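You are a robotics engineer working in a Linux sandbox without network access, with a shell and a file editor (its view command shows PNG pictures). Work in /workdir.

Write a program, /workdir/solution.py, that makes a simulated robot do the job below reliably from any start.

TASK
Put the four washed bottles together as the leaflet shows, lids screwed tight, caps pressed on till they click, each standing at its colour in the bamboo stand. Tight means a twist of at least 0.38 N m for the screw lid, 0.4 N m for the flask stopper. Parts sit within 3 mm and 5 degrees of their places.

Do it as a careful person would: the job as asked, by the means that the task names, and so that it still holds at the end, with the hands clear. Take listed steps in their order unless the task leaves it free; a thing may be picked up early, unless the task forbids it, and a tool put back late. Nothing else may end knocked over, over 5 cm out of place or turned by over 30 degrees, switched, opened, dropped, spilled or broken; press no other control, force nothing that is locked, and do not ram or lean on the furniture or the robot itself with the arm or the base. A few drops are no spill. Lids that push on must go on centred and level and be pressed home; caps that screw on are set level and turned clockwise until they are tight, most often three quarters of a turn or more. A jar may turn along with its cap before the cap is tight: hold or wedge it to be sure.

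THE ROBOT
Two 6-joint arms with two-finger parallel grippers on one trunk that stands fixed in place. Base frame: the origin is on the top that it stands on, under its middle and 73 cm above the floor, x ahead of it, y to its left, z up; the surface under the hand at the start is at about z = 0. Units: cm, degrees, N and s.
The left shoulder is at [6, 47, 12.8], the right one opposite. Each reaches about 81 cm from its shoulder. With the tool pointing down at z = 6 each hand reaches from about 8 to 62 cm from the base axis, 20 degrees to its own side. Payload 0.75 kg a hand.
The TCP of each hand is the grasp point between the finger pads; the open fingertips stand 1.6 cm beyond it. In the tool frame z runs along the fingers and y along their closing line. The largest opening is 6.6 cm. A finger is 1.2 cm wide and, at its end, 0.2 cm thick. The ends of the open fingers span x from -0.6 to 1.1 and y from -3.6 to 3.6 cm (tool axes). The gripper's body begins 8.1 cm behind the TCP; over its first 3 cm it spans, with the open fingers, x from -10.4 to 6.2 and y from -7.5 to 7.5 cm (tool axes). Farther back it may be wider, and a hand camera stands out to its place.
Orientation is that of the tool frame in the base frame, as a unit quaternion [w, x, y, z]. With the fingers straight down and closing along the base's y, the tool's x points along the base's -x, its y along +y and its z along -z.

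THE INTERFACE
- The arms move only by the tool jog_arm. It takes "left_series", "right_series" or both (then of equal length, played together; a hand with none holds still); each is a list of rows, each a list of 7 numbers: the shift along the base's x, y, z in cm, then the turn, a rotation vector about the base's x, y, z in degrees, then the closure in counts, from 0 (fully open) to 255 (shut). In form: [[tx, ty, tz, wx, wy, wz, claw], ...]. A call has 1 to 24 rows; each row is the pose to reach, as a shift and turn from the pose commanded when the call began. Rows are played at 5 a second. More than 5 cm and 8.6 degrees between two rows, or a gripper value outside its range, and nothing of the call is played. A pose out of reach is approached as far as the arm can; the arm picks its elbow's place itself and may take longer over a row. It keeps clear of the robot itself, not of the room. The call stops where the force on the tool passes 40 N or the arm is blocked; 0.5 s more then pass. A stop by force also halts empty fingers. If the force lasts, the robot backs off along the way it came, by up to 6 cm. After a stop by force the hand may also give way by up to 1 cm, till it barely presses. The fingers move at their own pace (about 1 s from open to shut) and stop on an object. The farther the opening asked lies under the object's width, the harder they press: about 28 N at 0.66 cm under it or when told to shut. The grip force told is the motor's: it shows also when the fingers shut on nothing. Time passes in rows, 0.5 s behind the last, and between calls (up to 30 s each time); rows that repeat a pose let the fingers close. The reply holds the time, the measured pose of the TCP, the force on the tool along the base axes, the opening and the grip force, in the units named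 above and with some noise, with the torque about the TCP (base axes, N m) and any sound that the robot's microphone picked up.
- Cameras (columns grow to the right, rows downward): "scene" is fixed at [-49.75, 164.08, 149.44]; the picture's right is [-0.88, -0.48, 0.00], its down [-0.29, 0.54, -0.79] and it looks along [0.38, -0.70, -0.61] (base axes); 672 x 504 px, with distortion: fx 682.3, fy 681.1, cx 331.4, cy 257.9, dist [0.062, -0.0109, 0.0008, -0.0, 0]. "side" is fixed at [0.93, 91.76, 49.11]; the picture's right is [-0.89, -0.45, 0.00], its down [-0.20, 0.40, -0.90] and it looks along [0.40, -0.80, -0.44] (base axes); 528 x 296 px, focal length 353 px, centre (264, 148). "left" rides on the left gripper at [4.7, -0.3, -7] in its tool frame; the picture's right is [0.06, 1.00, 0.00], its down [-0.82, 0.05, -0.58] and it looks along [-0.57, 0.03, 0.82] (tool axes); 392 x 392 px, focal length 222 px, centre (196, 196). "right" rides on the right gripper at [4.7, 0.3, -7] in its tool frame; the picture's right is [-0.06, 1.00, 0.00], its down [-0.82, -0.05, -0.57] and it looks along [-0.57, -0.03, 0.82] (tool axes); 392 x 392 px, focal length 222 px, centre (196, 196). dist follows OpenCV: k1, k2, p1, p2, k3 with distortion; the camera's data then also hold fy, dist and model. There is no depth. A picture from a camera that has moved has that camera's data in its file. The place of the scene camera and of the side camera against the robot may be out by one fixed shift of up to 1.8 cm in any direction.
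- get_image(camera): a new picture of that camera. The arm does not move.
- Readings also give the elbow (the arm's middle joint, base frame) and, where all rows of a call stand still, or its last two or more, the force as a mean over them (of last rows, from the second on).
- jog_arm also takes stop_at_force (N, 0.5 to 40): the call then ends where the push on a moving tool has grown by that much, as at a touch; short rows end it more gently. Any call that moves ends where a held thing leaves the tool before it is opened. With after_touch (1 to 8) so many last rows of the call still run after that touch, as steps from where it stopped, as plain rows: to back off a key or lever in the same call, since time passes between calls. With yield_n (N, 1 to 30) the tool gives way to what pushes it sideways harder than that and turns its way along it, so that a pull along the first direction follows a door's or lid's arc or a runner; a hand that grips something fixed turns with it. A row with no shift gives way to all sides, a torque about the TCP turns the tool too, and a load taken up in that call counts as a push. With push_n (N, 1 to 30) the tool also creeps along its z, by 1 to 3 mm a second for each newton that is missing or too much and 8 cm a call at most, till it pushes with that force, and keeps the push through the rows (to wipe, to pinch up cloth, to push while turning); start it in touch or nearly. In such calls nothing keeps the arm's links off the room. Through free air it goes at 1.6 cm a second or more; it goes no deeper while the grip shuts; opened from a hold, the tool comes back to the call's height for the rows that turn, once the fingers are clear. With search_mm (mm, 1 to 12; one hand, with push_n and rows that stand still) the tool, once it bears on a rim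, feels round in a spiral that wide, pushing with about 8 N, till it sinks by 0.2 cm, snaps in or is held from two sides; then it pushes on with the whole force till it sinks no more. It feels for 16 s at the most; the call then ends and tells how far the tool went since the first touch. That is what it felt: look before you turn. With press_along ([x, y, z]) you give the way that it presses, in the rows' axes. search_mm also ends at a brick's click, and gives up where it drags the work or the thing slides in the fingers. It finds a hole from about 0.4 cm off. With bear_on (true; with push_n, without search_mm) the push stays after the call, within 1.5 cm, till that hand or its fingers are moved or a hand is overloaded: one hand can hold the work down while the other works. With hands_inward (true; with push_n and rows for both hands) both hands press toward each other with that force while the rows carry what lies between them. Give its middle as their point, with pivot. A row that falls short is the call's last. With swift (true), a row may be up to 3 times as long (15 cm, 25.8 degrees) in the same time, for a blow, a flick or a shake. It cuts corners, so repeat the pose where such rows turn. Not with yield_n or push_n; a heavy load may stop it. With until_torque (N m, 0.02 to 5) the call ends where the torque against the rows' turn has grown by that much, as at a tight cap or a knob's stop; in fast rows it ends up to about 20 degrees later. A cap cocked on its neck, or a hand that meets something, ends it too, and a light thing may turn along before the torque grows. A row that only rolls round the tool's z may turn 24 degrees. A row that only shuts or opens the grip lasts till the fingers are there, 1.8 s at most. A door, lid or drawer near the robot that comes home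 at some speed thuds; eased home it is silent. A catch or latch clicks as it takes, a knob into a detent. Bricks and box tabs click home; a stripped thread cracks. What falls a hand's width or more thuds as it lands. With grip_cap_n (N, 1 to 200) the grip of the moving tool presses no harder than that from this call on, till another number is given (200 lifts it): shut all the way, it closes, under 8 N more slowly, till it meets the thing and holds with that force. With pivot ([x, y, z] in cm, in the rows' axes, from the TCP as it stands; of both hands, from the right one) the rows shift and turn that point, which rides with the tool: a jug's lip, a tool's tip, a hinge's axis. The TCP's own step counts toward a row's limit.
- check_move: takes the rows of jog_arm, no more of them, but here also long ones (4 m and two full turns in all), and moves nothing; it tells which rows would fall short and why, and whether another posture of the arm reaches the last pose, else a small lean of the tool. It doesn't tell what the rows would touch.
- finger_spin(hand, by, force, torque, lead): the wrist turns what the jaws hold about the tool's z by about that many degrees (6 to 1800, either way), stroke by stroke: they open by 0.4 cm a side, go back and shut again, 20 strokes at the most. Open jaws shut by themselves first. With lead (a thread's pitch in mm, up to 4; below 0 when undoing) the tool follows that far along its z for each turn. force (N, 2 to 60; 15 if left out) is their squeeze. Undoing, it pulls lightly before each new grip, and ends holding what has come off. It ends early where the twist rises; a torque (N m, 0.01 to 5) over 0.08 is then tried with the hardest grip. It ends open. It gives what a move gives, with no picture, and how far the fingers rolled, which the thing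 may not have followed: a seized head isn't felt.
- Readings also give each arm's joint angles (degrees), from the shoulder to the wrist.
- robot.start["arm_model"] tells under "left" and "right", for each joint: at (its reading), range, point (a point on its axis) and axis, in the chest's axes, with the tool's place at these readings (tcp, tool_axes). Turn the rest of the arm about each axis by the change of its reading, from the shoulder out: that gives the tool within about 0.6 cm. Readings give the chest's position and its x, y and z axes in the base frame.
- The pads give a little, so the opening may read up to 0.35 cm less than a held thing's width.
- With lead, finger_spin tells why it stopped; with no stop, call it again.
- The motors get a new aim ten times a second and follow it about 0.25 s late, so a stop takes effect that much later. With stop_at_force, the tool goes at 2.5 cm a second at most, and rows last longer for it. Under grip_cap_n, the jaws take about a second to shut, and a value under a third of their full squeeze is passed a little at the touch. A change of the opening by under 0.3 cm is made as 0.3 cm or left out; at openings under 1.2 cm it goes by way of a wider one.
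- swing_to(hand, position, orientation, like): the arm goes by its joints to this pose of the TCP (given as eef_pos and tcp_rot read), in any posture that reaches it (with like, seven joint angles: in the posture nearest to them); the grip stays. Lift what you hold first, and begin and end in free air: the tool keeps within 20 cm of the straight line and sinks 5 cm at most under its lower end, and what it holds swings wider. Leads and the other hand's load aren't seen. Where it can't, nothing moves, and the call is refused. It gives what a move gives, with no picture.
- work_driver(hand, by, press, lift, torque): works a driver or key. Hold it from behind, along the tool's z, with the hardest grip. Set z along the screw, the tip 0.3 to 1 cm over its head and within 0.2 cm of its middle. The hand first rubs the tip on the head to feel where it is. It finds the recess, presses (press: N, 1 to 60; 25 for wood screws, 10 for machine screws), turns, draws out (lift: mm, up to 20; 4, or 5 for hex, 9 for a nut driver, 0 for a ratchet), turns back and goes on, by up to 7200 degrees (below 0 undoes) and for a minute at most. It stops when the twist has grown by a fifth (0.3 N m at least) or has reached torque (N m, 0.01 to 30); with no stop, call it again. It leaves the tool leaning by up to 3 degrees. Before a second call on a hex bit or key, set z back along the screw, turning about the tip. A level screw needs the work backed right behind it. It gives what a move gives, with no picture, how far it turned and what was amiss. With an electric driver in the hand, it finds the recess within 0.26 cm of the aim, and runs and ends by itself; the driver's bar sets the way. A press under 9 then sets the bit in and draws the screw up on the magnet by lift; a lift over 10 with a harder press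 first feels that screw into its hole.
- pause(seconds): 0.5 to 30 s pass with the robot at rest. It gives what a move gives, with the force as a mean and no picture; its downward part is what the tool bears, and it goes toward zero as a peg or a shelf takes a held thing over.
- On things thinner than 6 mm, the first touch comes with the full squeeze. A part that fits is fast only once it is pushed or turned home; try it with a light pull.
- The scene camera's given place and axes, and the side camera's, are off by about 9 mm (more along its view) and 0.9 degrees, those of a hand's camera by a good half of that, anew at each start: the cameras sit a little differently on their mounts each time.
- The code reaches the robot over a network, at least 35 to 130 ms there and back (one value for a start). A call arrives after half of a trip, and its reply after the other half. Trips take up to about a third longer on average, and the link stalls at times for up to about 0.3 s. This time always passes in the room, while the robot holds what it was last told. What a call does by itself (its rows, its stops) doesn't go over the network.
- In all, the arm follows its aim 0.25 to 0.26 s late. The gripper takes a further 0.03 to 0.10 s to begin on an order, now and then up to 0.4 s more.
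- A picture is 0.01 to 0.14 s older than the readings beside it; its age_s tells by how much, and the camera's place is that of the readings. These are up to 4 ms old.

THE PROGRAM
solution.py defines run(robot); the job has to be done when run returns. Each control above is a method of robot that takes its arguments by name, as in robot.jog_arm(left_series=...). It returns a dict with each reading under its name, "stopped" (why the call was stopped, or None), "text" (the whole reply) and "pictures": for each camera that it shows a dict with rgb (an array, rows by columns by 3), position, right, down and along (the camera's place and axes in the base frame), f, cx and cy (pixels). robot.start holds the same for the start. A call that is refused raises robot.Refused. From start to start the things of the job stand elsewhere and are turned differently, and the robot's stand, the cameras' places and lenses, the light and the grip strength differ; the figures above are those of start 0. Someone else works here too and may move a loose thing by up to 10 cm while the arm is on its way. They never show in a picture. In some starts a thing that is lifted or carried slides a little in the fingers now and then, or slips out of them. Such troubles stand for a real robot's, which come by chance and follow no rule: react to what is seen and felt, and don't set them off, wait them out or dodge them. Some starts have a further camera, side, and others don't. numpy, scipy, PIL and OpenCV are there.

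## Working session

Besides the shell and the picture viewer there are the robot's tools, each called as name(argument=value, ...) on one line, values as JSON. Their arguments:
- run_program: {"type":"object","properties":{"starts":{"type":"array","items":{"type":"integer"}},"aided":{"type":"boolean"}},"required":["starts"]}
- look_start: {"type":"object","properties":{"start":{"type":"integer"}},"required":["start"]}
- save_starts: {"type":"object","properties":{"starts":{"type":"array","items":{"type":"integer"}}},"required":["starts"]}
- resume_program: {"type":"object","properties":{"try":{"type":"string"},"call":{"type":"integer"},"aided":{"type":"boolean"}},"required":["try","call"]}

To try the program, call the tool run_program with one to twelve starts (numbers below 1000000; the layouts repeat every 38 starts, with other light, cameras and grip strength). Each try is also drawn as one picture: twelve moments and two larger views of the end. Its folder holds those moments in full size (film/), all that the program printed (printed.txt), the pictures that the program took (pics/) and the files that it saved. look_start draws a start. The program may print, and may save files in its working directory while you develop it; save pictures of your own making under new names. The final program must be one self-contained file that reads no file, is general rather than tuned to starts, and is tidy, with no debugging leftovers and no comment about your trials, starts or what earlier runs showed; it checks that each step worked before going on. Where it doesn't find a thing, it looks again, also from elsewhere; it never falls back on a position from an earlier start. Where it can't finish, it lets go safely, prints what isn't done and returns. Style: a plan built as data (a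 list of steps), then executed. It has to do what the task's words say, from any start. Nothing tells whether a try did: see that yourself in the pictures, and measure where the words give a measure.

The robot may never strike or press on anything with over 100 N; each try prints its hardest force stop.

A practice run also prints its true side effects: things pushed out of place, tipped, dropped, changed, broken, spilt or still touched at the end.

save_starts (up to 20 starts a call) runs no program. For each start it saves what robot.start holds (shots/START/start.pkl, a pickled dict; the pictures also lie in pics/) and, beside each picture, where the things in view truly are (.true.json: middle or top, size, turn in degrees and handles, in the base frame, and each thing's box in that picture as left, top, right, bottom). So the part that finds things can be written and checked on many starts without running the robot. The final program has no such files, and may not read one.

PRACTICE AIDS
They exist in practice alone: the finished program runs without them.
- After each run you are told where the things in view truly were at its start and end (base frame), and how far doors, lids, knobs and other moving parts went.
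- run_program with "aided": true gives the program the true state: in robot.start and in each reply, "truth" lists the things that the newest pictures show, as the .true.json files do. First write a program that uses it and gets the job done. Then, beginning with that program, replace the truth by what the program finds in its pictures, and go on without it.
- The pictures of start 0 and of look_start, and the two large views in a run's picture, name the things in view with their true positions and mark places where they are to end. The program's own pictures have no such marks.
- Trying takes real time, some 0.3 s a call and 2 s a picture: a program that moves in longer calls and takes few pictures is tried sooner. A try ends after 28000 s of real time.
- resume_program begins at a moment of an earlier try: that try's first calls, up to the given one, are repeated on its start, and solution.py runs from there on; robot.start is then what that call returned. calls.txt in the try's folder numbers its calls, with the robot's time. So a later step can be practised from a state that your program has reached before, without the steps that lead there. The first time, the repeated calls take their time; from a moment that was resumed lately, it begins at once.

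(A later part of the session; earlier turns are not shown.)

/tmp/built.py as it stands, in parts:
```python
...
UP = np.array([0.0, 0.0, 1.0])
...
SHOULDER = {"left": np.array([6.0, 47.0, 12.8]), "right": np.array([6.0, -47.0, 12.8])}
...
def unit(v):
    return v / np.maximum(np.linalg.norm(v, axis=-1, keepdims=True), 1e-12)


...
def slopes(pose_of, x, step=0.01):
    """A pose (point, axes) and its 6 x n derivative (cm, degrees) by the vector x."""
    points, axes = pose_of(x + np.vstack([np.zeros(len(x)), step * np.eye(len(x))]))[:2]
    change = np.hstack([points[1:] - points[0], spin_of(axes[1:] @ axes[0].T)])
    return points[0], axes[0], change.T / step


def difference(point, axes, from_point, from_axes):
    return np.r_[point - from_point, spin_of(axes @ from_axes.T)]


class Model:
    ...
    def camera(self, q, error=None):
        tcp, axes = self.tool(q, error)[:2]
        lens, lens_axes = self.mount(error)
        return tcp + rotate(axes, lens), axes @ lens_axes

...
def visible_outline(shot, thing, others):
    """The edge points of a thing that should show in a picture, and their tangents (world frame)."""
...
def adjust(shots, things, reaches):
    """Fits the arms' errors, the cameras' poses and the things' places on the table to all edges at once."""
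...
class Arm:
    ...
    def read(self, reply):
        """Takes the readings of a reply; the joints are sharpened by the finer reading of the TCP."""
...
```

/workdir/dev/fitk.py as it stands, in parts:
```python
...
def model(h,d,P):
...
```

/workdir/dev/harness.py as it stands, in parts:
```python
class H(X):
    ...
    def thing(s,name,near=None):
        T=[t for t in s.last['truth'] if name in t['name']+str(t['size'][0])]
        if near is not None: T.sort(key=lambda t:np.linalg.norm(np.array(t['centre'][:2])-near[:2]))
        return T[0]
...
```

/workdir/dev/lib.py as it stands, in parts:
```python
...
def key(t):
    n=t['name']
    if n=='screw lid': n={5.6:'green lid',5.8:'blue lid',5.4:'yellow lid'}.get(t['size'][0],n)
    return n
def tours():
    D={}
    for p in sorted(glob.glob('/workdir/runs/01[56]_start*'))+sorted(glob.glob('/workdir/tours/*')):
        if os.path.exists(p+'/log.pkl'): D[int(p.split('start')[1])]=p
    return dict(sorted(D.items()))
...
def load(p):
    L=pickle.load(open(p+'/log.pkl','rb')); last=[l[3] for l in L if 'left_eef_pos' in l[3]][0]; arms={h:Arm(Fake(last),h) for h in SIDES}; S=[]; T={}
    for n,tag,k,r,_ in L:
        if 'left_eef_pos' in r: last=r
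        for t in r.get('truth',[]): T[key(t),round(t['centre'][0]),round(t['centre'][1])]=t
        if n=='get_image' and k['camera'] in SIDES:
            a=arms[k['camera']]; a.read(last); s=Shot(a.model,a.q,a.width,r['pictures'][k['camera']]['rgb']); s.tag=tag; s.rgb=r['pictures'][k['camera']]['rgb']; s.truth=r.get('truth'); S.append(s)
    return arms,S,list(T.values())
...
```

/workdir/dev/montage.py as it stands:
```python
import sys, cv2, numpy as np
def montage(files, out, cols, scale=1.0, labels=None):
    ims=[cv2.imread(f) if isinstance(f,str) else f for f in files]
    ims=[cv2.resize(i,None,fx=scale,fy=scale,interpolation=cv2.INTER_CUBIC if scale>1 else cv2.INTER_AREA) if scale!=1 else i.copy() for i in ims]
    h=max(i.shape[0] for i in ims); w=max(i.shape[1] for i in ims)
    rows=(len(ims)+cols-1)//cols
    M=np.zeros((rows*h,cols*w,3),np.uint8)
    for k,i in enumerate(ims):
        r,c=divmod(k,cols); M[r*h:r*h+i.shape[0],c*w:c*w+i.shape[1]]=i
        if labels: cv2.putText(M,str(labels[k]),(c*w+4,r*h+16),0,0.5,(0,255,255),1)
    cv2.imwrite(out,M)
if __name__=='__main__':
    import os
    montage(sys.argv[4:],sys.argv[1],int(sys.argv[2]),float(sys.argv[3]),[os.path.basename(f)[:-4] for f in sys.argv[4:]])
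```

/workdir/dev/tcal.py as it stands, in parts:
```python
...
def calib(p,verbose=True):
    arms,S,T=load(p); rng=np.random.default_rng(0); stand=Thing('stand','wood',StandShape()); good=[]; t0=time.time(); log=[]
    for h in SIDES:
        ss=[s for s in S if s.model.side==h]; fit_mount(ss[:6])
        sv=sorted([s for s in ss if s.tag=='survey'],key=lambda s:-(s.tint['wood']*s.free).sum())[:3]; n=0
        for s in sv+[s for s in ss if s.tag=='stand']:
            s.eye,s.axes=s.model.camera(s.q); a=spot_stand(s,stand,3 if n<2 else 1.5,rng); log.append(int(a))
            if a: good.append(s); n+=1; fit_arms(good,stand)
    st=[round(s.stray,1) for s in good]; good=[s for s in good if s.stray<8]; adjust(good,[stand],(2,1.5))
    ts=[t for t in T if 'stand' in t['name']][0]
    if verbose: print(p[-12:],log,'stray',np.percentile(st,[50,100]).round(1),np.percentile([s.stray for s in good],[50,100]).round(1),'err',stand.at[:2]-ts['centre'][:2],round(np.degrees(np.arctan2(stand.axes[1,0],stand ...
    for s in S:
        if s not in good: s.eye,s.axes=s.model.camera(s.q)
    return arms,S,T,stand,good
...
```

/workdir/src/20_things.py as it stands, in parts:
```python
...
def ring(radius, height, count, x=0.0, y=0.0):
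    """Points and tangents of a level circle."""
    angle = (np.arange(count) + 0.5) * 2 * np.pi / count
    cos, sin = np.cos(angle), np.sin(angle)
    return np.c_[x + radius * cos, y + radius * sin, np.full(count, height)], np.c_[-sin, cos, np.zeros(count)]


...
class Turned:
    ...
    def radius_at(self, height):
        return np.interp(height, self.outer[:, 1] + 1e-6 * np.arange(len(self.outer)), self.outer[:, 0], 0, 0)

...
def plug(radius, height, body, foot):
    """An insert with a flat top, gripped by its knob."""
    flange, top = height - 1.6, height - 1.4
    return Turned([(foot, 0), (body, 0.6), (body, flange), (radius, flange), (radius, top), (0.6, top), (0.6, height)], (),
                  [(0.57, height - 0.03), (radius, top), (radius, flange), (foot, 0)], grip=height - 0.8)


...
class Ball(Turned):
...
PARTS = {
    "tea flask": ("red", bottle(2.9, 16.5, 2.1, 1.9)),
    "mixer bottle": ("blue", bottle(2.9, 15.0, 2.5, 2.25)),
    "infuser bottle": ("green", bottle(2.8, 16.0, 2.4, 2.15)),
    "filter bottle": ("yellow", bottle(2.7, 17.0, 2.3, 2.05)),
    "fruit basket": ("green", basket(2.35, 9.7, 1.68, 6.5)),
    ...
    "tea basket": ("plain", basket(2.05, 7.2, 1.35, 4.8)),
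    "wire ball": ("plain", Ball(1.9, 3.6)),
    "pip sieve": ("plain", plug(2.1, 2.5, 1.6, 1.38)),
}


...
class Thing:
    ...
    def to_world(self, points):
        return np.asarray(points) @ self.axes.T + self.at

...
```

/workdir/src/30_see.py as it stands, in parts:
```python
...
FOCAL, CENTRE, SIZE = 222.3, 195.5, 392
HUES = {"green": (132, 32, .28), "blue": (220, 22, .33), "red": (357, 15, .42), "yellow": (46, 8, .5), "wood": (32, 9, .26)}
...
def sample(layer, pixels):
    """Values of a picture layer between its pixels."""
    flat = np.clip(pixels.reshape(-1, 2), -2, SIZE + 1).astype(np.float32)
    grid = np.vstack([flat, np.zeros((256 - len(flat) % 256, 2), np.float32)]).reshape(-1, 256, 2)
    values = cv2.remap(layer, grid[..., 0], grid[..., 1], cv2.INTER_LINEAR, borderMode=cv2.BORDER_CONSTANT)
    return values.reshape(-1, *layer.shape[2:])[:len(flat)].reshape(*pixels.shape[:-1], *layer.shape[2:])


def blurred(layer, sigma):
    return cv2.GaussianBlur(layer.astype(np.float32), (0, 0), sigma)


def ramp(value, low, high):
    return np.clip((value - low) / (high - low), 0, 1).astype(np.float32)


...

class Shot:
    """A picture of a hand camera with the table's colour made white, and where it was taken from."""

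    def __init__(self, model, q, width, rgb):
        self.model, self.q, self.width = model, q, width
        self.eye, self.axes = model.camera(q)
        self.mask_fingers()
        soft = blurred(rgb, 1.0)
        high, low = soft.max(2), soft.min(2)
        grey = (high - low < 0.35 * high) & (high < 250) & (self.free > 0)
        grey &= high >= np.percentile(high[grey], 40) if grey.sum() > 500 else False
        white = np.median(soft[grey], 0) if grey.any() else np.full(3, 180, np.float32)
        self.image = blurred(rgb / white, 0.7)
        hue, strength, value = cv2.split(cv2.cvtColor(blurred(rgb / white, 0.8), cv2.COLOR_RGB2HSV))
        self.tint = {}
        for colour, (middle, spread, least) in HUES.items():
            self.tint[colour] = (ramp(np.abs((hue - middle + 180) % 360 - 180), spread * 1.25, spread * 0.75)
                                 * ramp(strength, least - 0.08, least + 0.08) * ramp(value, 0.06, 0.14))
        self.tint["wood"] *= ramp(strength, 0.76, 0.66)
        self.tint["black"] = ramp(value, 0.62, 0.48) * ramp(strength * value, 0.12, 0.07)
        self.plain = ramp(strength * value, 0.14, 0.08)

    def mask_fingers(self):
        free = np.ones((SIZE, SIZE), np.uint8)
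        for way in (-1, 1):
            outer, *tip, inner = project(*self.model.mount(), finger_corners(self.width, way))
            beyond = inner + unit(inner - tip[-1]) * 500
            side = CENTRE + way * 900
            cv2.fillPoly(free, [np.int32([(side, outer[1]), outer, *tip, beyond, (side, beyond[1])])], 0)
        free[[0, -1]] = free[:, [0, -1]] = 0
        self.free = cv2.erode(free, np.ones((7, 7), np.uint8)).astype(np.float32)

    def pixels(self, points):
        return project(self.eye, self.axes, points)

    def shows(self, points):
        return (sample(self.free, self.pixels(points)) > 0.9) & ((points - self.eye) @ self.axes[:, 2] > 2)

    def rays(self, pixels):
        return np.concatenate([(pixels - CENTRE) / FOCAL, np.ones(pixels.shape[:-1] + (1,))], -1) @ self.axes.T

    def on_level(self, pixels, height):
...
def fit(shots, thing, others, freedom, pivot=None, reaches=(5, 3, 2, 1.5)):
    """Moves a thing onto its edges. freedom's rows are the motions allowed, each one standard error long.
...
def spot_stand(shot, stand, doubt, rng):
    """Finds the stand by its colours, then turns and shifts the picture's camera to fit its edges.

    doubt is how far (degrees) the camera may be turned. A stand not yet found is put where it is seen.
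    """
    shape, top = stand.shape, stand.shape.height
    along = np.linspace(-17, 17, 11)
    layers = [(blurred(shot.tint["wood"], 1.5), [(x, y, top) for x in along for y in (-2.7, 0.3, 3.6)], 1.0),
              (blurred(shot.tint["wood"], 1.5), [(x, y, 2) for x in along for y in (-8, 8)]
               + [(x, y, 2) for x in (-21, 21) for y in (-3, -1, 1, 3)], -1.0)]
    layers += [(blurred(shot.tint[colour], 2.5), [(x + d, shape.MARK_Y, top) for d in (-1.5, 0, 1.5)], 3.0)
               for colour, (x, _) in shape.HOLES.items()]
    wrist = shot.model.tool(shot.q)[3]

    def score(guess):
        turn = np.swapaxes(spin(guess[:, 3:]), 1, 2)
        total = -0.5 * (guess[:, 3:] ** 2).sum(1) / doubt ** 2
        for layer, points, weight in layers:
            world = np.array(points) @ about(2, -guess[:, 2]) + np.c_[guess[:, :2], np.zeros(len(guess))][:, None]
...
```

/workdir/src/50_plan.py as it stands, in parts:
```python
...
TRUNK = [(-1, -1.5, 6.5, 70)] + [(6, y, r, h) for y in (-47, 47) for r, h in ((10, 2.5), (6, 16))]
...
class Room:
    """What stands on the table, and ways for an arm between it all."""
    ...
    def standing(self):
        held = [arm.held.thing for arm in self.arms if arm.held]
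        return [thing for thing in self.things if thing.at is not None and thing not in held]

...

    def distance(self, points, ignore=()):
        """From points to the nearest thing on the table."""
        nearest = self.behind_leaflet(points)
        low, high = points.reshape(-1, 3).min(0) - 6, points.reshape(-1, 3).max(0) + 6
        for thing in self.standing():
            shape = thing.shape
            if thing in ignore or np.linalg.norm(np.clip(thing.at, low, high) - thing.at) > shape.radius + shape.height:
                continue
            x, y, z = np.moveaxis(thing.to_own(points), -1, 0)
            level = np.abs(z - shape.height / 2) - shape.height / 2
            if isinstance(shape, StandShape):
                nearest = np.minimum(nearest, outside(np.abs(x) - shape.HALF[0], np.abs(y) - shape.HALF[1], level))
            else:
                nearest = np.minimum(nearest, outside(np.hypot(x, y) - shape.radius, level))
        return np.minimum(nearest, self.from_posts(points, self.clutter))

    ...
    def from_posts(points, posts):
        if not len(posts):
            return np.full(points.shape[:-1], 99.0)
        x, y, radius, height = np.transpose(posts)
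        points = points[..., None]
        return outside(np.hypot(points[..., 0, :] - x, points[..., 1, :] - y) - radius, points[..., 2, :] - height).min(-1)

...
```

```bash
cd /workdir; python3 - <<'E'
s=open('src/30_see.py').read()
a=s.index('class Shot:'); b=s.index('    def mask_fingers')
s=s[:a]+'''class Shot:
    """A picture of a hand camera with the table's colour made white, and where it was taken from."""

    def __init__(self, arm, picture):
        self.model, self.width = arm.model, arm.width
        eye, axes, slope = slopes(lambda q: arm.model.camera(q, np.zeros(20)), arm.q)
        told = np.array(picture["position"]), np.c_[picture["right"], picture["down"], picture["along"]]
        weight = 1 / np.repeat([0.03, 0.08], 3)
        slope = slope * weight[:, None]
        self.q = arm.q + np.linalg.solve(slope.T @ slope + np.eye(6) / 0.2 ** 2,
                                         slope.T @ (difference(*told, eye, axes) * weight))
        self.eye, self.axes = self.model.camera(self.q)
        self.mask_fingers()
        rgb = picture["rgb"]
        soft = blurred(rgb, 1.0)
        high, low = soft.max(2), soft.min(2)
        grey = (high - low < 0.35 * high) & (high < 250) & (self.free > 0)
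        grey &= high >= np.percentile(high[grey], 40) if grey.sum() > 500 else False
        white = np.median(soft[grey], 0) if grey.any() else np.full(3, 180, np.float32)
        self.image = blurred(rgb / white, 0.7)
        hue, strength, value = cv2.split(cv2.cvtColor(blurred(rgb / white, 0.8), cv2.COLOR_RGB2HSV))
        tints = {colour: ramp(np.abs((hue - middle + 180) % 360 - 180), spread * 1.25, spread * 0.75)
                 * ramp(strength, least - 0.08, least + 0.08) * ramp(value, 0.06, 0.14)
                 for colour, (middle, spread, least) in HUES.items()}
        tints["wood"] *= ramp(strength, 0.76, 0.66)
        tints["black"] = ramp(value, 0.62, 0.48) * ramp(strength * value, 0.12, 0.07)
        busy = np.sqrt(blurred((value - blurred(value, 2)) ** 2, 1.6))
        tints["plain"] = ramp(strength * value, 0.14, 0.08) * ramp(busy, 0.012, 0.035)
        self.tints = {colour: (layer * 255).astype(np.uint8) for colour, layer in tints.items()}

    def tint(self, colour):
        return self.tints[colour] * np.float32(1 / 255)

'''+s[b:]
s=s.replace('''np.ones((7, 7), np.uint8)).astype(np.float32)''','''np.ones((7, 7), np.uint8))''')
s=s.replace('shot.tint["wood"]','shot.tint("wood")').replace('shot.tint[colour]','shot.tint(colour)')
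open('src/30_see.py','w').write(s)
s=open('dev/lib.py').read()
s=s.replace("Shot(a.model,a.q,a.width,r['pictures'][k['camera']]['rgb'])","Shot(a,r['pictures'][k['camera']])")
open('dev/lib.py','w').write(s)
s=open('dev/tcal.py').read().replace("s.tint['wood']","s.tint('wood')"); open('dev/tcal.py','w').write(s)
E
cat > src/35_find.py <<'E'
# --------------------------------------------------------------------------- finding things

def post_points(x, y, radius, height):
    return np.vstack([ring(radius, z, 12, x, y)[0] for z in (0, height)])


def hull_points(thing, margin=0.35):
    shape = thing.shape
    if isinstance(shape, StandShape):
        return thing.to_world([(x * 18.9, y * 5.1, z) for x in (-1, 1) for y in (-1, 1) for z in (0, 3.6)])
    return thing.to_world(np.vstack([ring(r + margin, z + margin * (z > 0), 12)[0] for r, z in shape.outer]))


def unexplained(shot, bodies):
    """The pixels that neither the fingers nor any of these convex bodies (sets of points) cover."""
    mask = shot.free.copy()
    for points in bodies:
        ahead = (points - shot.eye) @ shot.axes[:, 2] > 1
        if ahead.any():
            pixels = np.clip(shot.pixels(points), -5000, 5000)
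            cv2.fillConvexPoly(mask, cv2.convexHull(pixels.astype(np.int32)), 0)
    return cv2.erode(mask, np.ones((3, 3), np.uint8))


def colour_template(shape):
    """Points (across, towards the eye, up) that lie within a standing shape's outline, and just beyond it."""
    heights = np.linspace(0, shape.height, 2 * int(shape.height / 4.5) + 5)[1::2]
    inside = [(x * r, y * r, z) for z, r in zip(heights, shape.radius_at(heights)) for x, y in ((-.7, 0), (.7, 0), (0, .8))]
    top = shape.outer[shape.outer[:, 0] > 0.6 * shape.radius][-1]
    inside += [(x * top[0], -0.65 * top[0], top[1]) for x in (-0.35, 0.35)]
    beyond = shape.radius + 0.8
    outside = [(way * beyond, 0, z) for z in heights for way in (-1, 1)]
    outside += [(x * beyond, y * (beyond + 0.2), z) for x in (-0.3, 0.3) for y, z in ((-1, shape.height), (1, 0))]
    return np.array(inside), np.array(outside)


def likeness(views, thing, places):
    """For each place, how far the thing's colour fills its outline and ends there (up to 1), and each view's say."""
    templates, scores, says = colour_template(thing.shape), [], []
    for shot, mask in views:
        towards = unit((shot.eye - places) * [1, 1, 0])
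        frames = np.stack([np.cross(UP, towards), towards, np.broadcast_to(UP, towards.shape)], 1)
        means, shares = [], []
        for template in templates:
            points = places[:, None] + template @ frames
            pixels = shot.pixels(points)
            seen = sample(mask, pixels) * ((points - shot.eye) @ shot.axes[:, 2] > 2)
            means.append((sample(shot.tints[thing.colour], pixels) / 255 * seen).sum(1) / np.maximum(seen.sum(1), 1))
            shares.append(seen.mean(1))
        scores.append(means[0] - means[1])
        says.append(shares[0] ** 2 * shares[1] * np.minimum(1, 40 / np.linalg.norm(places - shot.eye, axis=1)) ** 3)
    scores, says = np.array(scores), np.array(says)
    return (scores * says).sum(0) / (says.sum(0) + 0.05), says


def coloured_places(views, thing, places):
    """Those of the places where the middle of the thing would show its colour in the views that see it."""
    points, total, count = places + thing.shape.height / 2 * UP, 0, 0.01
    for shot, mask in views:
        pixels = shot.pixels(points)
        seen = sample(mask, pixels) * ((points - shot.eye) @ shot.axes[:, 2] > 2)
        tint = cv2.dilate(shot.tints[thing.colour], np.ones((5, 5), np.uint8))
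        total, count = total + sample(tint, pixels) / 255 * seen, count + seen
    return places[total / count > 0.4]


def candidates(views, thing, places, others, count=3):
    """The likeliest places of a standing thing as (quality, place); a true find has a quality of about 0.5 or more."""
    places, found = coloured_places(views, thing, places), []
    if not len(places):
        return found
    scores, says = likeness(views, thing, places)
    for _ in range(count):
        best = scores.argmax()
        if scores[best] < 0.12:
            break
        fits = []
        for k in np.argsort(-says[:, best])[:5]:
            if says[k, best] > 0.15 * says[:, best].max():
                probe = Thing(thing.name, thing.colour, thing.shape, places[best].copy())
                pixel = np.linalg.norm(probe.at - views[k][0].eye) / FOCAL
                reaches = [reach for reach in (0.9 / pixel, 0.5 / pixel) if reach > 2.5] + [2.5, 1.5]
                share = fit([views[k][0]], probe, others, np.diag([.5, .5, .25, 0, 0, 0])[:3], reaches=reaches)[1]
                fits.append([*probe.at, share, says[k, best]])
        *place, share, _ = np.average(fits, 0, np.array(fits)[:, 4])
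        found.append((math.sqrt(scores[best]) * share, np.array(place) * [1, 1, 0], scores[best], share, says[:, best].sum()))
        scores[np.linalg.norm(places - places[best], axis=1) < 2.5] = 0
    return sorted(found, key=lambda item: -item[0])


def point_cloud(shots):
    """Printed and other distinct spots that two pictures share."""
    sift, matcher, features, cloud = cv2.SIFT_create(900), cv2.BFMatcher(), [], [np.zeros((0, 3))]
    for shot in shots:
        spots, looks = sift.detectAndCompute(np.clip(shot.image.mean(2) * 170, 0, 255).astype(np.uint8), shot.free)
        if len(spots) < 5:
            continue
        rays = unit(shot.rays(np.array([spot.pt for spot in spots]) - 0.25))
        for eye, other_rays, other_looks in features:
            base = shot.eye - eye
            if 5 < np.linalg.norm(base) < 35:
                pairs = np.array([(a.queryIdx, a.trainIdx) for a, b in matcher.knnMatch(looks, other_looks, k=2)
                                  if a.distance < 0.8 * b.distance], int).reshape(-1, 2)
                mine, theirs = rays[pairs[:, 0]], other_rays[pairs[:, 1]]
                normal = np.cross(mine, theirs)
                square = np.maximum((normal ** 2).sum(1), 1e-9)
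                near, far = ((np.cross(-base, ray) * normal).sum(1) / square for ray in (theirs, mine))
                good = (np.abs(normal @ base) < 0.008 * near * np.sqrt(square)) & (square > 0.02) & (near > 10) & (far > 10)
                cloud.append((shot.eye + mine * near[:, None])[good])
        features.append((shot.eye, rays, looks))
    return np.vstack(cloud)


def find_leaflet(cloud, stand, rng):
    """The middle of the leaflet's lower edge and its axes (x pointing behind it), from its printed spots."""
    points = cloud[(cloud[:, 2] > 3) & (cloud[:, 2] < 30) & (cloud[:, 0] > stand.at[0])]
    if len(points) < 30:
        return None
    triples = points[rng.integers(len(points), size=(500, 3))]
    normals = unit(np.cross(triples[:, 1] - triples[:, 0], triples[:, 2] - triples[:, 0]))
    near = (np.abs(normals @ points.T - (normals * triples[:, 0]).sum(1)[:, None]) < 0.4) & normals.any(1)[:, None]
    points = points[near[near.sum(1).argmax()]]
    middle = points.mean(0)
    normal = np.linalg.svd(points - middle, full_matrices=False)[2][2]
    behind = unit(normal * [1, 1, 0]) * np.sign(normal[0])
    along = np.cross(UP, behind)
    slope = np.cross(normal, along)
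    foot = middle - slope * middle[2] / slope[2]
    return foot + along * np.percentile((points - foot) @ along, [1, 99]).mean(), np.c_[behind, along, UP]
E
python3 - <<'E'
s=open('/workdir/src/50_plan.py').read()
s=s.replace('''    def distance(self, points, ignore=()):''','''    def bodies(self, viewer, ignore=()):
        """Sets of points whose hulls cover all that is known to stand in an arm's view."""
        bodies = [hull_points(thing) for thing in self.things if thing.at is not None and thing not in ignore]
        bodies += [post_points(*post) for post in TRUNK]
        if self.leaflet is not None:
            side = [(-0.8, 0), (15, 27.5), (24, 0)]
            bodies.append([(x, y, z) for x, z in side for y in (-22, 22)] @ self.leaflet[1].T + self.leaflet[0])
        return bodies

    def free_places(self, middle, reach, spacing, ignore=()):
        """A grid of the places on the table, round middle, where a thing could stand."""
        steps = np.arange(-reach, reach + 0.01, spacing)
        places = np.stack(np.meshgrid(middle[0] + steps, middle[1] + steps, [0.0]), -1).reshape(-1, 3)
        away = np.min([np.linalg.norm(places[:, :2] - shoulder[:2], axis=1) for shoulder in SHOULDER.values()], 0)
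        places = places[(places[:, 0] > -4) & (places[:, 0] < 77) & (np.abs(places[:, 1]) < 85) & (away < 76)]
        return places[np.minimum(self.distance(places + UP, ignore), self.from_posts(places + UP, TRUNK)) > 1]

    def distance(self, points, ignore=()):''')
open('/workdir/src/50_plan.py','w').write(s)
E
cat > dev/tfind.py <<'E'
from tcal import *
NAME={'wire ball':'wire mixing ball','green cap':'spout cap','blue cap':'spout cap','stopper':'flask stopper'}
def truth_of(n,T): return [np.array(t['centre'][:2]) for t in T if key(t)==NAME.get(n,n)]
def find_all(p,verbose=True):
    arms,S,T,stand,good=calib(p,False); rng=np.random.default_rng(0); t0=time.time()
    parts={n:Thing(n,c,s) for n,(c,s) in PARTS.items()}; room=Room(list(arms.values()),[stand,*parts.values()])
    cloud=point_cloud(S); room.leaflet=find_leaflet(cloud,stand,rng); t1=time.time(); rows=[]
    views=[(s,unexplained(s,room.bodies(None))) for s in S]; places=room.free_places([36,0],85,1.0)
    for n,t in parts.items():
        C=candidates(views,t,places,room.standing()); tr=truth_of(n,T)
        err=[min([np.linalg.norm(c[1][:2]-x) for x in tr],default=-1) for c in C]; rows.append((n,C,err))
        if C and C[0][0]>.2:
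            t.at=C[0][1]; views=[(s,m&unexplained(s,[hull_points(t)])) for s,m in views]; places=places[np.linalg.norm(places-t.at,axis=1)>t.shape.radius+1.5]
    if verbose:
        print(p,round(t1-t0,1),round(time.time()-t1,1))
        for n,C,err in rows:
            if not C or C[0][0]<.5 or err[0]>1 or (len(C)>1 and C[1][0]>.6*C[0][0]): print('   ',n.ljust(15),' | '.join(f'q{c[0]:.2f} l{c[2]:.2f} s{c[3]:.2f} w{c[4]:.1f} e{e:.1f}' for c,e in zip(C[:2],err)))
    return arms,S,T,stand,good,parts,room,cloud
if __name__=='__main__':
    for k,p in tours().items():
        if len(sys.argv)<2 or k in eval(sys.argv[1]): find_all(p)
E
cd dev; time python3 tfind.py
```

```text
/workdir/runs/015_start0 0.9 2.2
    carbon filter   q0.40 l0.82 s0.44 w2.4 e0.8 | q0.34 l0.68 s0.41 w1.4 e93.6
    tea basket      q0.43 l0.80 s0.48 w1.5 e0.1 | q0.21 l0.63 s0.26 w5.8 e57.6
    wire ball       q0.67 l0.81 s0.74 w6.3 e0.5 | q0.47 l0.65 s0.58 w10.8 e11.6
/workdir/runs/016_start1 0.9 2.0
    tea flask       q0.68 l0.84 s0.74 w2.3 e1.1 | q0.20 l0.38 s0.32 w0.9 e7.8
    filter bottle   q0.57 l0.59 s0.73 w0.8 e1.0 | q0.22 l0.54 s0.30 w0.8 e1.6
    fruit basket    q0.43 l0.65 s0.54 w3.2 e0.3 | q0.17 l0.48 s0.25 w0.9 e69.5
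    wire ball       q0.80 l0.86 s0.87 w4.9 e0.6 | q0.50 l0.66 s0.62 w8.6 e12.9
/workdir/runs/015_start2 1.0 2.2
    tea flask       q0.19 l0.49 s0.27 w2.0 e1.2 | q0.09 l0.22 s0.18 w1.9 e2.8
    infuser bottle  q0.46 l0.62 s0.58 w0.5 e0.2 | q0.23 l0.58 s0.30 w0.4 e2.2
    filter bottle   q0.38 l0.45 s0.56 w2.5 e0.4 | q0.11 l0.39 s0.18 w2.0 e77.1
    wire ball       q0.69 l0.83 s0.76 w4.0 e0.3 | q0.57 l0.67 s0.69 w10.4 e8.7
/workdir/runs/016_start3 1.1 2.3
    tea flask       q0.28 l0.67 s0.35 w1.1 e0.8 | q0.16 l0.39 s0.26 w1.4 e2.1
    wire ball       q0.67 l0.86 s0.73 w4.1 e0.5 | q0.62 l0.68 s0.75 w2.0 e14.7
    pip sieve       q0.47 l0.80 s0.53 w2.0 e0.1 | q0.24 l0.56 s0.32 w1.2 e93.8
/workdir/runs/016_start4 1.1 2.3
    filter bottle   q0.40 l0.42 s0.61 w1.9 e0.5 | q0.14 l0.44 s0.20 w2.7 e67.6
    wire ball       q0.73 l0.85 s0.79 w6.3 e0.5 | q0.51 l0.63 s0.65 w7.2 e32.5
/workdir/runs/016_start5 1.0 2.1
    infuser bottle  q0.40 l0.68 s0.48 w2.4 e0.2 | q0.23 l0.43 s0.35 w2.6 e2.0
    filter holder   q0.54 l0.82 s0.60 w2.5 e0.2 | q0.36 l0.70 s0.43 w2.7 e26.4
/workdir/runs/016_start6 1.0 2.2
    tea basket      q0.48 l0.58 s0.63 w0.9 e0.4 | q0.24 l0.76 s0.27 w2.1 e55.3
/workdir/runs/016_start7 1.2 2.3
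    wire ball       q0.64 l0.92 s0.67 w9.6 e0.3 | q0.50 l0.61 s0.64 w4.2 e16.5
/workdir/runs/016_start8 1.0 2.0
    tea flask       q0.75 l0.85 s0.81 w1.0 e1.1 | q0.12 l0.49 s0.17 w1.3 e3.3
    infuser bottle  q0.58 l0.64 s0.73 w2.7 e1.0 | q0.12 l0.33 s0.21 w2.4 e2.3
    fruit basket    q0.43 l0.64 s0.54 w2.0 e0.4 | q0.27 l0.55 s0.36 w3.2 e21.7
    wire ball       q0.81 l0.91 s0.85 w2.9 e0.7 | q0.56 l0.78 s0.63 w4.0 e25.7
    pip sieve       q0.60 l0.86 s0.65 w3.9 e1.1 | q0.17 l0.65 s0.21 w0.7 e21.1
/workdir/runs/016_start9 1.1 2.1
    tea flask       q0.73 l0.85 s0.79 w0.9 e1.1 | q0.23 l0.59 s0.30 w0.8 e3.7
    tea basket      q0.30 l0.72 s0.35 w5.2 e1.5 | q0.28 l0.77 s0.32 w2.5 e7.8
/workdir/runs/016_start10 0.8 2.0
    filter holder   q0.39 l0.62 s0.50 w1.7 e0.8 | q0.29 l0.78 s0.33 w2.9 e22.9
    tea basket      q0.44 l0.64 s0.55 w5.7 e0.0 | q0.23 l0.74 s0.26 w2.9 e12.5
    wire ball       q0.83 l0.96 s0.85 w4.4 e0.2 | q0.57 l0.70 s0.68 w3.7 e44.9
/workdir/runs/016_start11 0.8 2.0
    filter bottle   q0.49 l0.57 s0.65 w1.5 e0.9 | q0.30 l0.43 s0.46 w1.5 e1.4
/workdir/runs/016_start12 0.9 2.1
    filter holder   q0.60 l0.82 s0.67 w1.1 e0.1 | q0.44 l0.76 s0.51 w1.8 e44.8
    tea basket      q0.27 l0.76 s0.32 w2.7 e21.6 | q0.25 l0.43 s0.37 w0.5 e88.8
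    wire ball       q0.45 l0.65 s0.56 w6.8 e38.0 | q0.21 l0.63 s0.26 w2.3 e21.6
    pip sieve       q0.20 l0.65 s0.25 w2.3 e28.2 | q0.11 l0.61 s0.14 w1.4 e70.6
/workdir/runs/016_start13 1.0 1.9
    mixer bottle    q0.64 l0.82 s0.71 w1.7 e1.0 | q0.19 l0.37 s0.32 w1.7 e3.1
    infuser bottle  q0.48 l0.63 s0.61 w2.3 e0.7 | q0.11 l0.41 s0.18 w2.7 e71.8
    fruit basket    q0.69 l0.76 s0.79 w2.7 e1.1 | q0.11 l0.59 s0.15 w3.8 e24.5
    tea basket      q0.35 l0.71 s0.42 w2.1 e1.1 | q0.25 l0.75 s0.29 w2.1 e42.2
    wire ball       q0.85 l0.87 s0.92 w2.3 e0.7 | q0.52 l0.67 s0.63 w4.6 e32.0
real	1m26.938s
user	1m32.205s
sys	0m1.830s
```

```bash
cd /workdir; python3 - <<'E'
s=open('src/20_things.py').read()
s=s.replace('''    "wire ball": ("plain", Ball(1.9, 3.6)),
    "pip sieve": ("plain", plug(2.1, 2.5, 1.6, 1.38)),
''','''    "pip sieve": ("plain", plug(2.1, 2.5, 1.6, 1.38)),
    "wire ball": ("plain", Ball(1.9, 3.6)),
''')
open('src/20_things.py','w').write(s)
s=open('dev/tfind.py').read()
a=s.index("    views=[(s,unexpl"); b=s.index("    if verbose:")
s=s[:a]+'''    for thr in (.5,.45,.35):
        views=[(s,unexplained(s,room.bodies(None))) for s in S]; places=room.free_places([36,0],85,1.0); rows=[]; new=0
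        for n,t in parts.items():
            if t.at is not None: continue
            C=candidates(views,t,places,room.standing()); tr=truth_of(n,T)
            err=[min([np.linalg.norm(c[1][:2]-x) for x in tr],default=-1) for c in C]; rows.append((n,C,err))
            if C and C[0][0]>thr and not (n=='wire ball' and parts['pip sieve'].at is None):
                new+=1; t.at=C[0][1]; views=[(s,m&unexplained(s,[hull_points(t)])) for s,m in views]; places=places[np.linalg.norm(places-t.at,axis=1)>t.shape.radius+1.5]
        if new: adjust(S,room.standing(),(4,2.5,1.5))
        if verbose: print(thr,[n for n,t in parts.items() if t.at is None])
        if all(t.at is not None for t in parts.values()): break
    E=np.array([min([t.at[:2]-x for x in truth_of(n,T)],key=np.linalg.norm) for n,t in parts.items() if t.at is not None and truth_of(n,T) and n!='yellow cap']); 
    if verbose: print('  err mean',E.mean(0),'max dev',np.linalg.norm(E-E.mean(0),axis=1).max().round(2),'stray',np.percentile([s.stray for s in S],[50,90,100]))
    rows=[r for r in rows if thr<.5]
'''+s[b:]
open('dev/tfind.py','w').write(s)
E
cd dev; time python3 tfind.py
```

```text
0.5 ['carbon filter', 'tea basket']
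0.45 ['carbon filter']
0.35 []
  err mean [-0.42 -0.12] max dev 0.17 stray [ 1.03  1.61  1.79]
/workdir/runs/015_start0 0.9 5.6
    carbon filter   q0.42 l0.86 s0.45 w2.4 e0.9 | q0.31 l0.90 s0.33 w0.5 e124.9
0.5 ['fruit basket']
0.45 ['fruit basket']
0.35 []
  err mean [ 0.41 -0.11] max dev 0.42 stray [ 0.71  1.14  1.28]
/workdir/runs/016_start1 0.8 4.3
    fruit basket    q0.36 l0.66 s0.45 w3.2 e0.4 | q0.04 l0.15 s0.09 w2.9 e3.5
0.5 ['tea flask', 'infuser bottle', 'filter bottle']
0.45 ['tea flask', 'infuser bottle', 'filter bottle']
0.35 ['tea flask']
  err mean [-0.11 -0.09] max dev 0.13 stray [ 0.71  0.93  0.98]
/workdir/runs/015_start2 0.7 4.3
    tea flask       q0.18 l0.47 s0.27 w1.9 e1.2 | q0.08 l0.22 s0.16 w1.8 e2.8
    infuser bottle  q0.45 l0.63 s0.57 w0.4 e0.1 | q0.19 l0.47 s0.28 w0.3 e2.7
    filter bottle   q0.40 l0.46 s0.60 w2.0 e0.3 | q0.08 l0.20 s0.19 w1.8 e2.8
0.5 ['tea flask', 'pip sieve', 'wire ball']
0.45 ['tea flask']
0.35 ['tea flask']
  err mean [-0.31 -0.09] max dev 0.11 stray [ 0.71  1.06  1.18]
/workdir/runs/016_start3 0.8 4.5
    tea flask       q0.31 l0.66 s0.38 w1.1 e0.6 | q0.16 l0.35 s0.28 w1.4 e2.1
0.5 ['filter bottle']
0.45 ['filter bottle']
0.35 []
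  err mean [ 0.38  0.23] max dev 0.15 stray [ 0.74  1.17  1.24]
/workdir/runs/016_start4 0.9 4.5
    filter bottle   q0.44 l0.39 s0.71 w1.8 e0.5 | q0.06 l0.16 s0.16 w1.8 e2.5
0.5 ['infuser bottle', 'tea basket']
0.45 []
  err mean [ 0.18  0.11] max dev 0.3 stray [ 0.72  1.10  1.25]
/workdir/runs/016_start5 0.9 5.1
0.5 ['tea basket']
0.45 []
  err mean [-0.07  0.14] max dev 0.38 stray [ 1.01  1.51  1.59]
/workdir/runs/016_start6 0.9 4.3
    tea basket      q0.48 l0.58 s0.63 w1.0 e0.4 | q0.19 l0.50 s0.27 w1.6 e91.3
0.5 []
  err mean [ 0.26  0.07] max dev 0.35 stray [ 1.31  1.90  2.05]
/workdir/runs/016_start7 0.9 3.4
0.5 ['fruit basket']
0.45 []
  err mean [ 0.62 -0.31] max dev 0.41 stray [ 0.89  1.22  1.66]
/workdir/runs/016_start8 1.0 4.4
0.5 ['tea basket']
0.45 []
  err mean [ 0.52 -0.31] max dev 0.42 stray [ 0.67  0.99  1.24]
/workdir/runs/016_start9 1.0 4.5
0.5 ['filter holder', 'tea basket']
0.45 ['filter holder', 'tea basket']
0.35 []
  err mean [-0.26  0.15] max dev 0.14 stray [ 0.78  1.08  1.22]
/workdir/runs/016_start10 0.8 4.7
    filter holder   q0.40 l0.65 s0.50 w1.5 e0.7 | q0.10 l0.24 s0.20 w1.0 e3.2
    tea basket      q0.44 l0.63 s0.55 w5.3 e0.2 | q0.19 l0.51 s0.26 w1.6 e78.0
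0.5 ['filter bottle']
0.45 []
  err mean [ 0.13  0.54] max dev 0.43 stray [ 0.68  1.19  1.63]
/workdir/runs/016_start11 0.8 4.4
0.5 ['tea basket']
0.45 ['tea basket']
0.35 ['tea basket']
  err mean [-0.17 -0.02] max dev 0.16 stray [ 0.92  1.36  1.62]
/workdir/runs/016_start12 0.8 3.6
    tea basket      q0.26 l0.45 s0.38 w0.4 e88.9 | q0.18 l0.67 s0.22 w2.1 e0.8
0.5 ['infuser bottle', 'tea basket']
0.45 ['tea basket']
0.35 []
  err mean [ 0.76  0.21] max dev 0.43 stray [ 0.70  1.09  1.76]
/workdir/runs/016_start13 1.0 5.9
    tea basket      q0.36 l0.70 s0.44 w2.0 e1.1 | q0.15 l0.48 s0.22 w0.4 e63.7
real	1m55.324s
user	2m1.929s
sys	0m1.442s
```

```bash
cd /workdir/dev; cat > /tmp/v.py <<'E'
import sys; sys.path.insert(0,'/workdir/dev')
from tfind import *
def over(s,t,others,size=260):
    Pp=hull_points(t); u=s.pixels(Pp); u=u.clip(0,392); c=(u.min(0)+u.max(0))/2; r=np.ptp(u,axis=0).max()/2*1.3
    M=np.array([[-2*r/size,0,c[0]+r],[0,-2*r/size,c[1]+r]]); im=cv2.warpAffine((255*(s.rgb[...,::-1]/255)**.7).astype(np.uint8),M,(size,size),flags=cv2.INTER_CUBIC|cv2.WARP_INVERSE_MAP)
    for v in (c+r-s.pixels(visible_outline(s,t,others)[0]))*size/2/r: cv2.circle(im,tuple(np.round(v).astype(int)),1,(255,0,255),-1)
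    return im
ims=[]
for k,n in ((2,'tea flask'),(1,'fruit basket'),(0,'carbon filter'),(12,'tea basket'),(10,'tea basket')):
    arms,S,T,stand,good,parts,room,cloud=find_all(tours()[k],False); t=parts[n]
    off=np.mean([p.at[:2]-truth_of(m,T)[0] for m,p in parts.items() if p.at is not None and len(truth_of(m,T))==1],0); t.at=None
    views=[(s,unexplained(s,room.bodies(None))) for s in S]; t.at=np.r_[truth_of(n,T)[0]+off,0]
    l,says=likeness(views,t,t.at[None]); print(k,n,t.at,l,np.sort(says[:,0])[::-1][:5])
    ims+=[over(S[i],t,room.standing()) for i in np.argsort(-says[:,0])[:5]]
montage(ims,'/workdir/view/a.png',5)
E
python3 /tmp/v.py
```

```text
2 tea flask [ 20.00  38.51   0.00] [ 0.66] [ 0.89  0.89  0.06  0.02  0.01]
1 fruit basket [ 21.81 -32.43   0.00] [ 0.71] [ 0.93  0.90  0.80  0.37  0.15]
0 carbon filter [ 44.68 -42.32   0.00] [ 0.88] [ 1.00  0.62  0.61  0.07  0.06]
12 tea basket [ 11.34  32.08   0.00] [ 0.72] [ 0.97  0.97  0.05  0.02  0.00]
10 tea basket [ 23.25  18.35   0.00] [ 0.73] [ 0.80  0.80  0.74  0.67  0.62]
```

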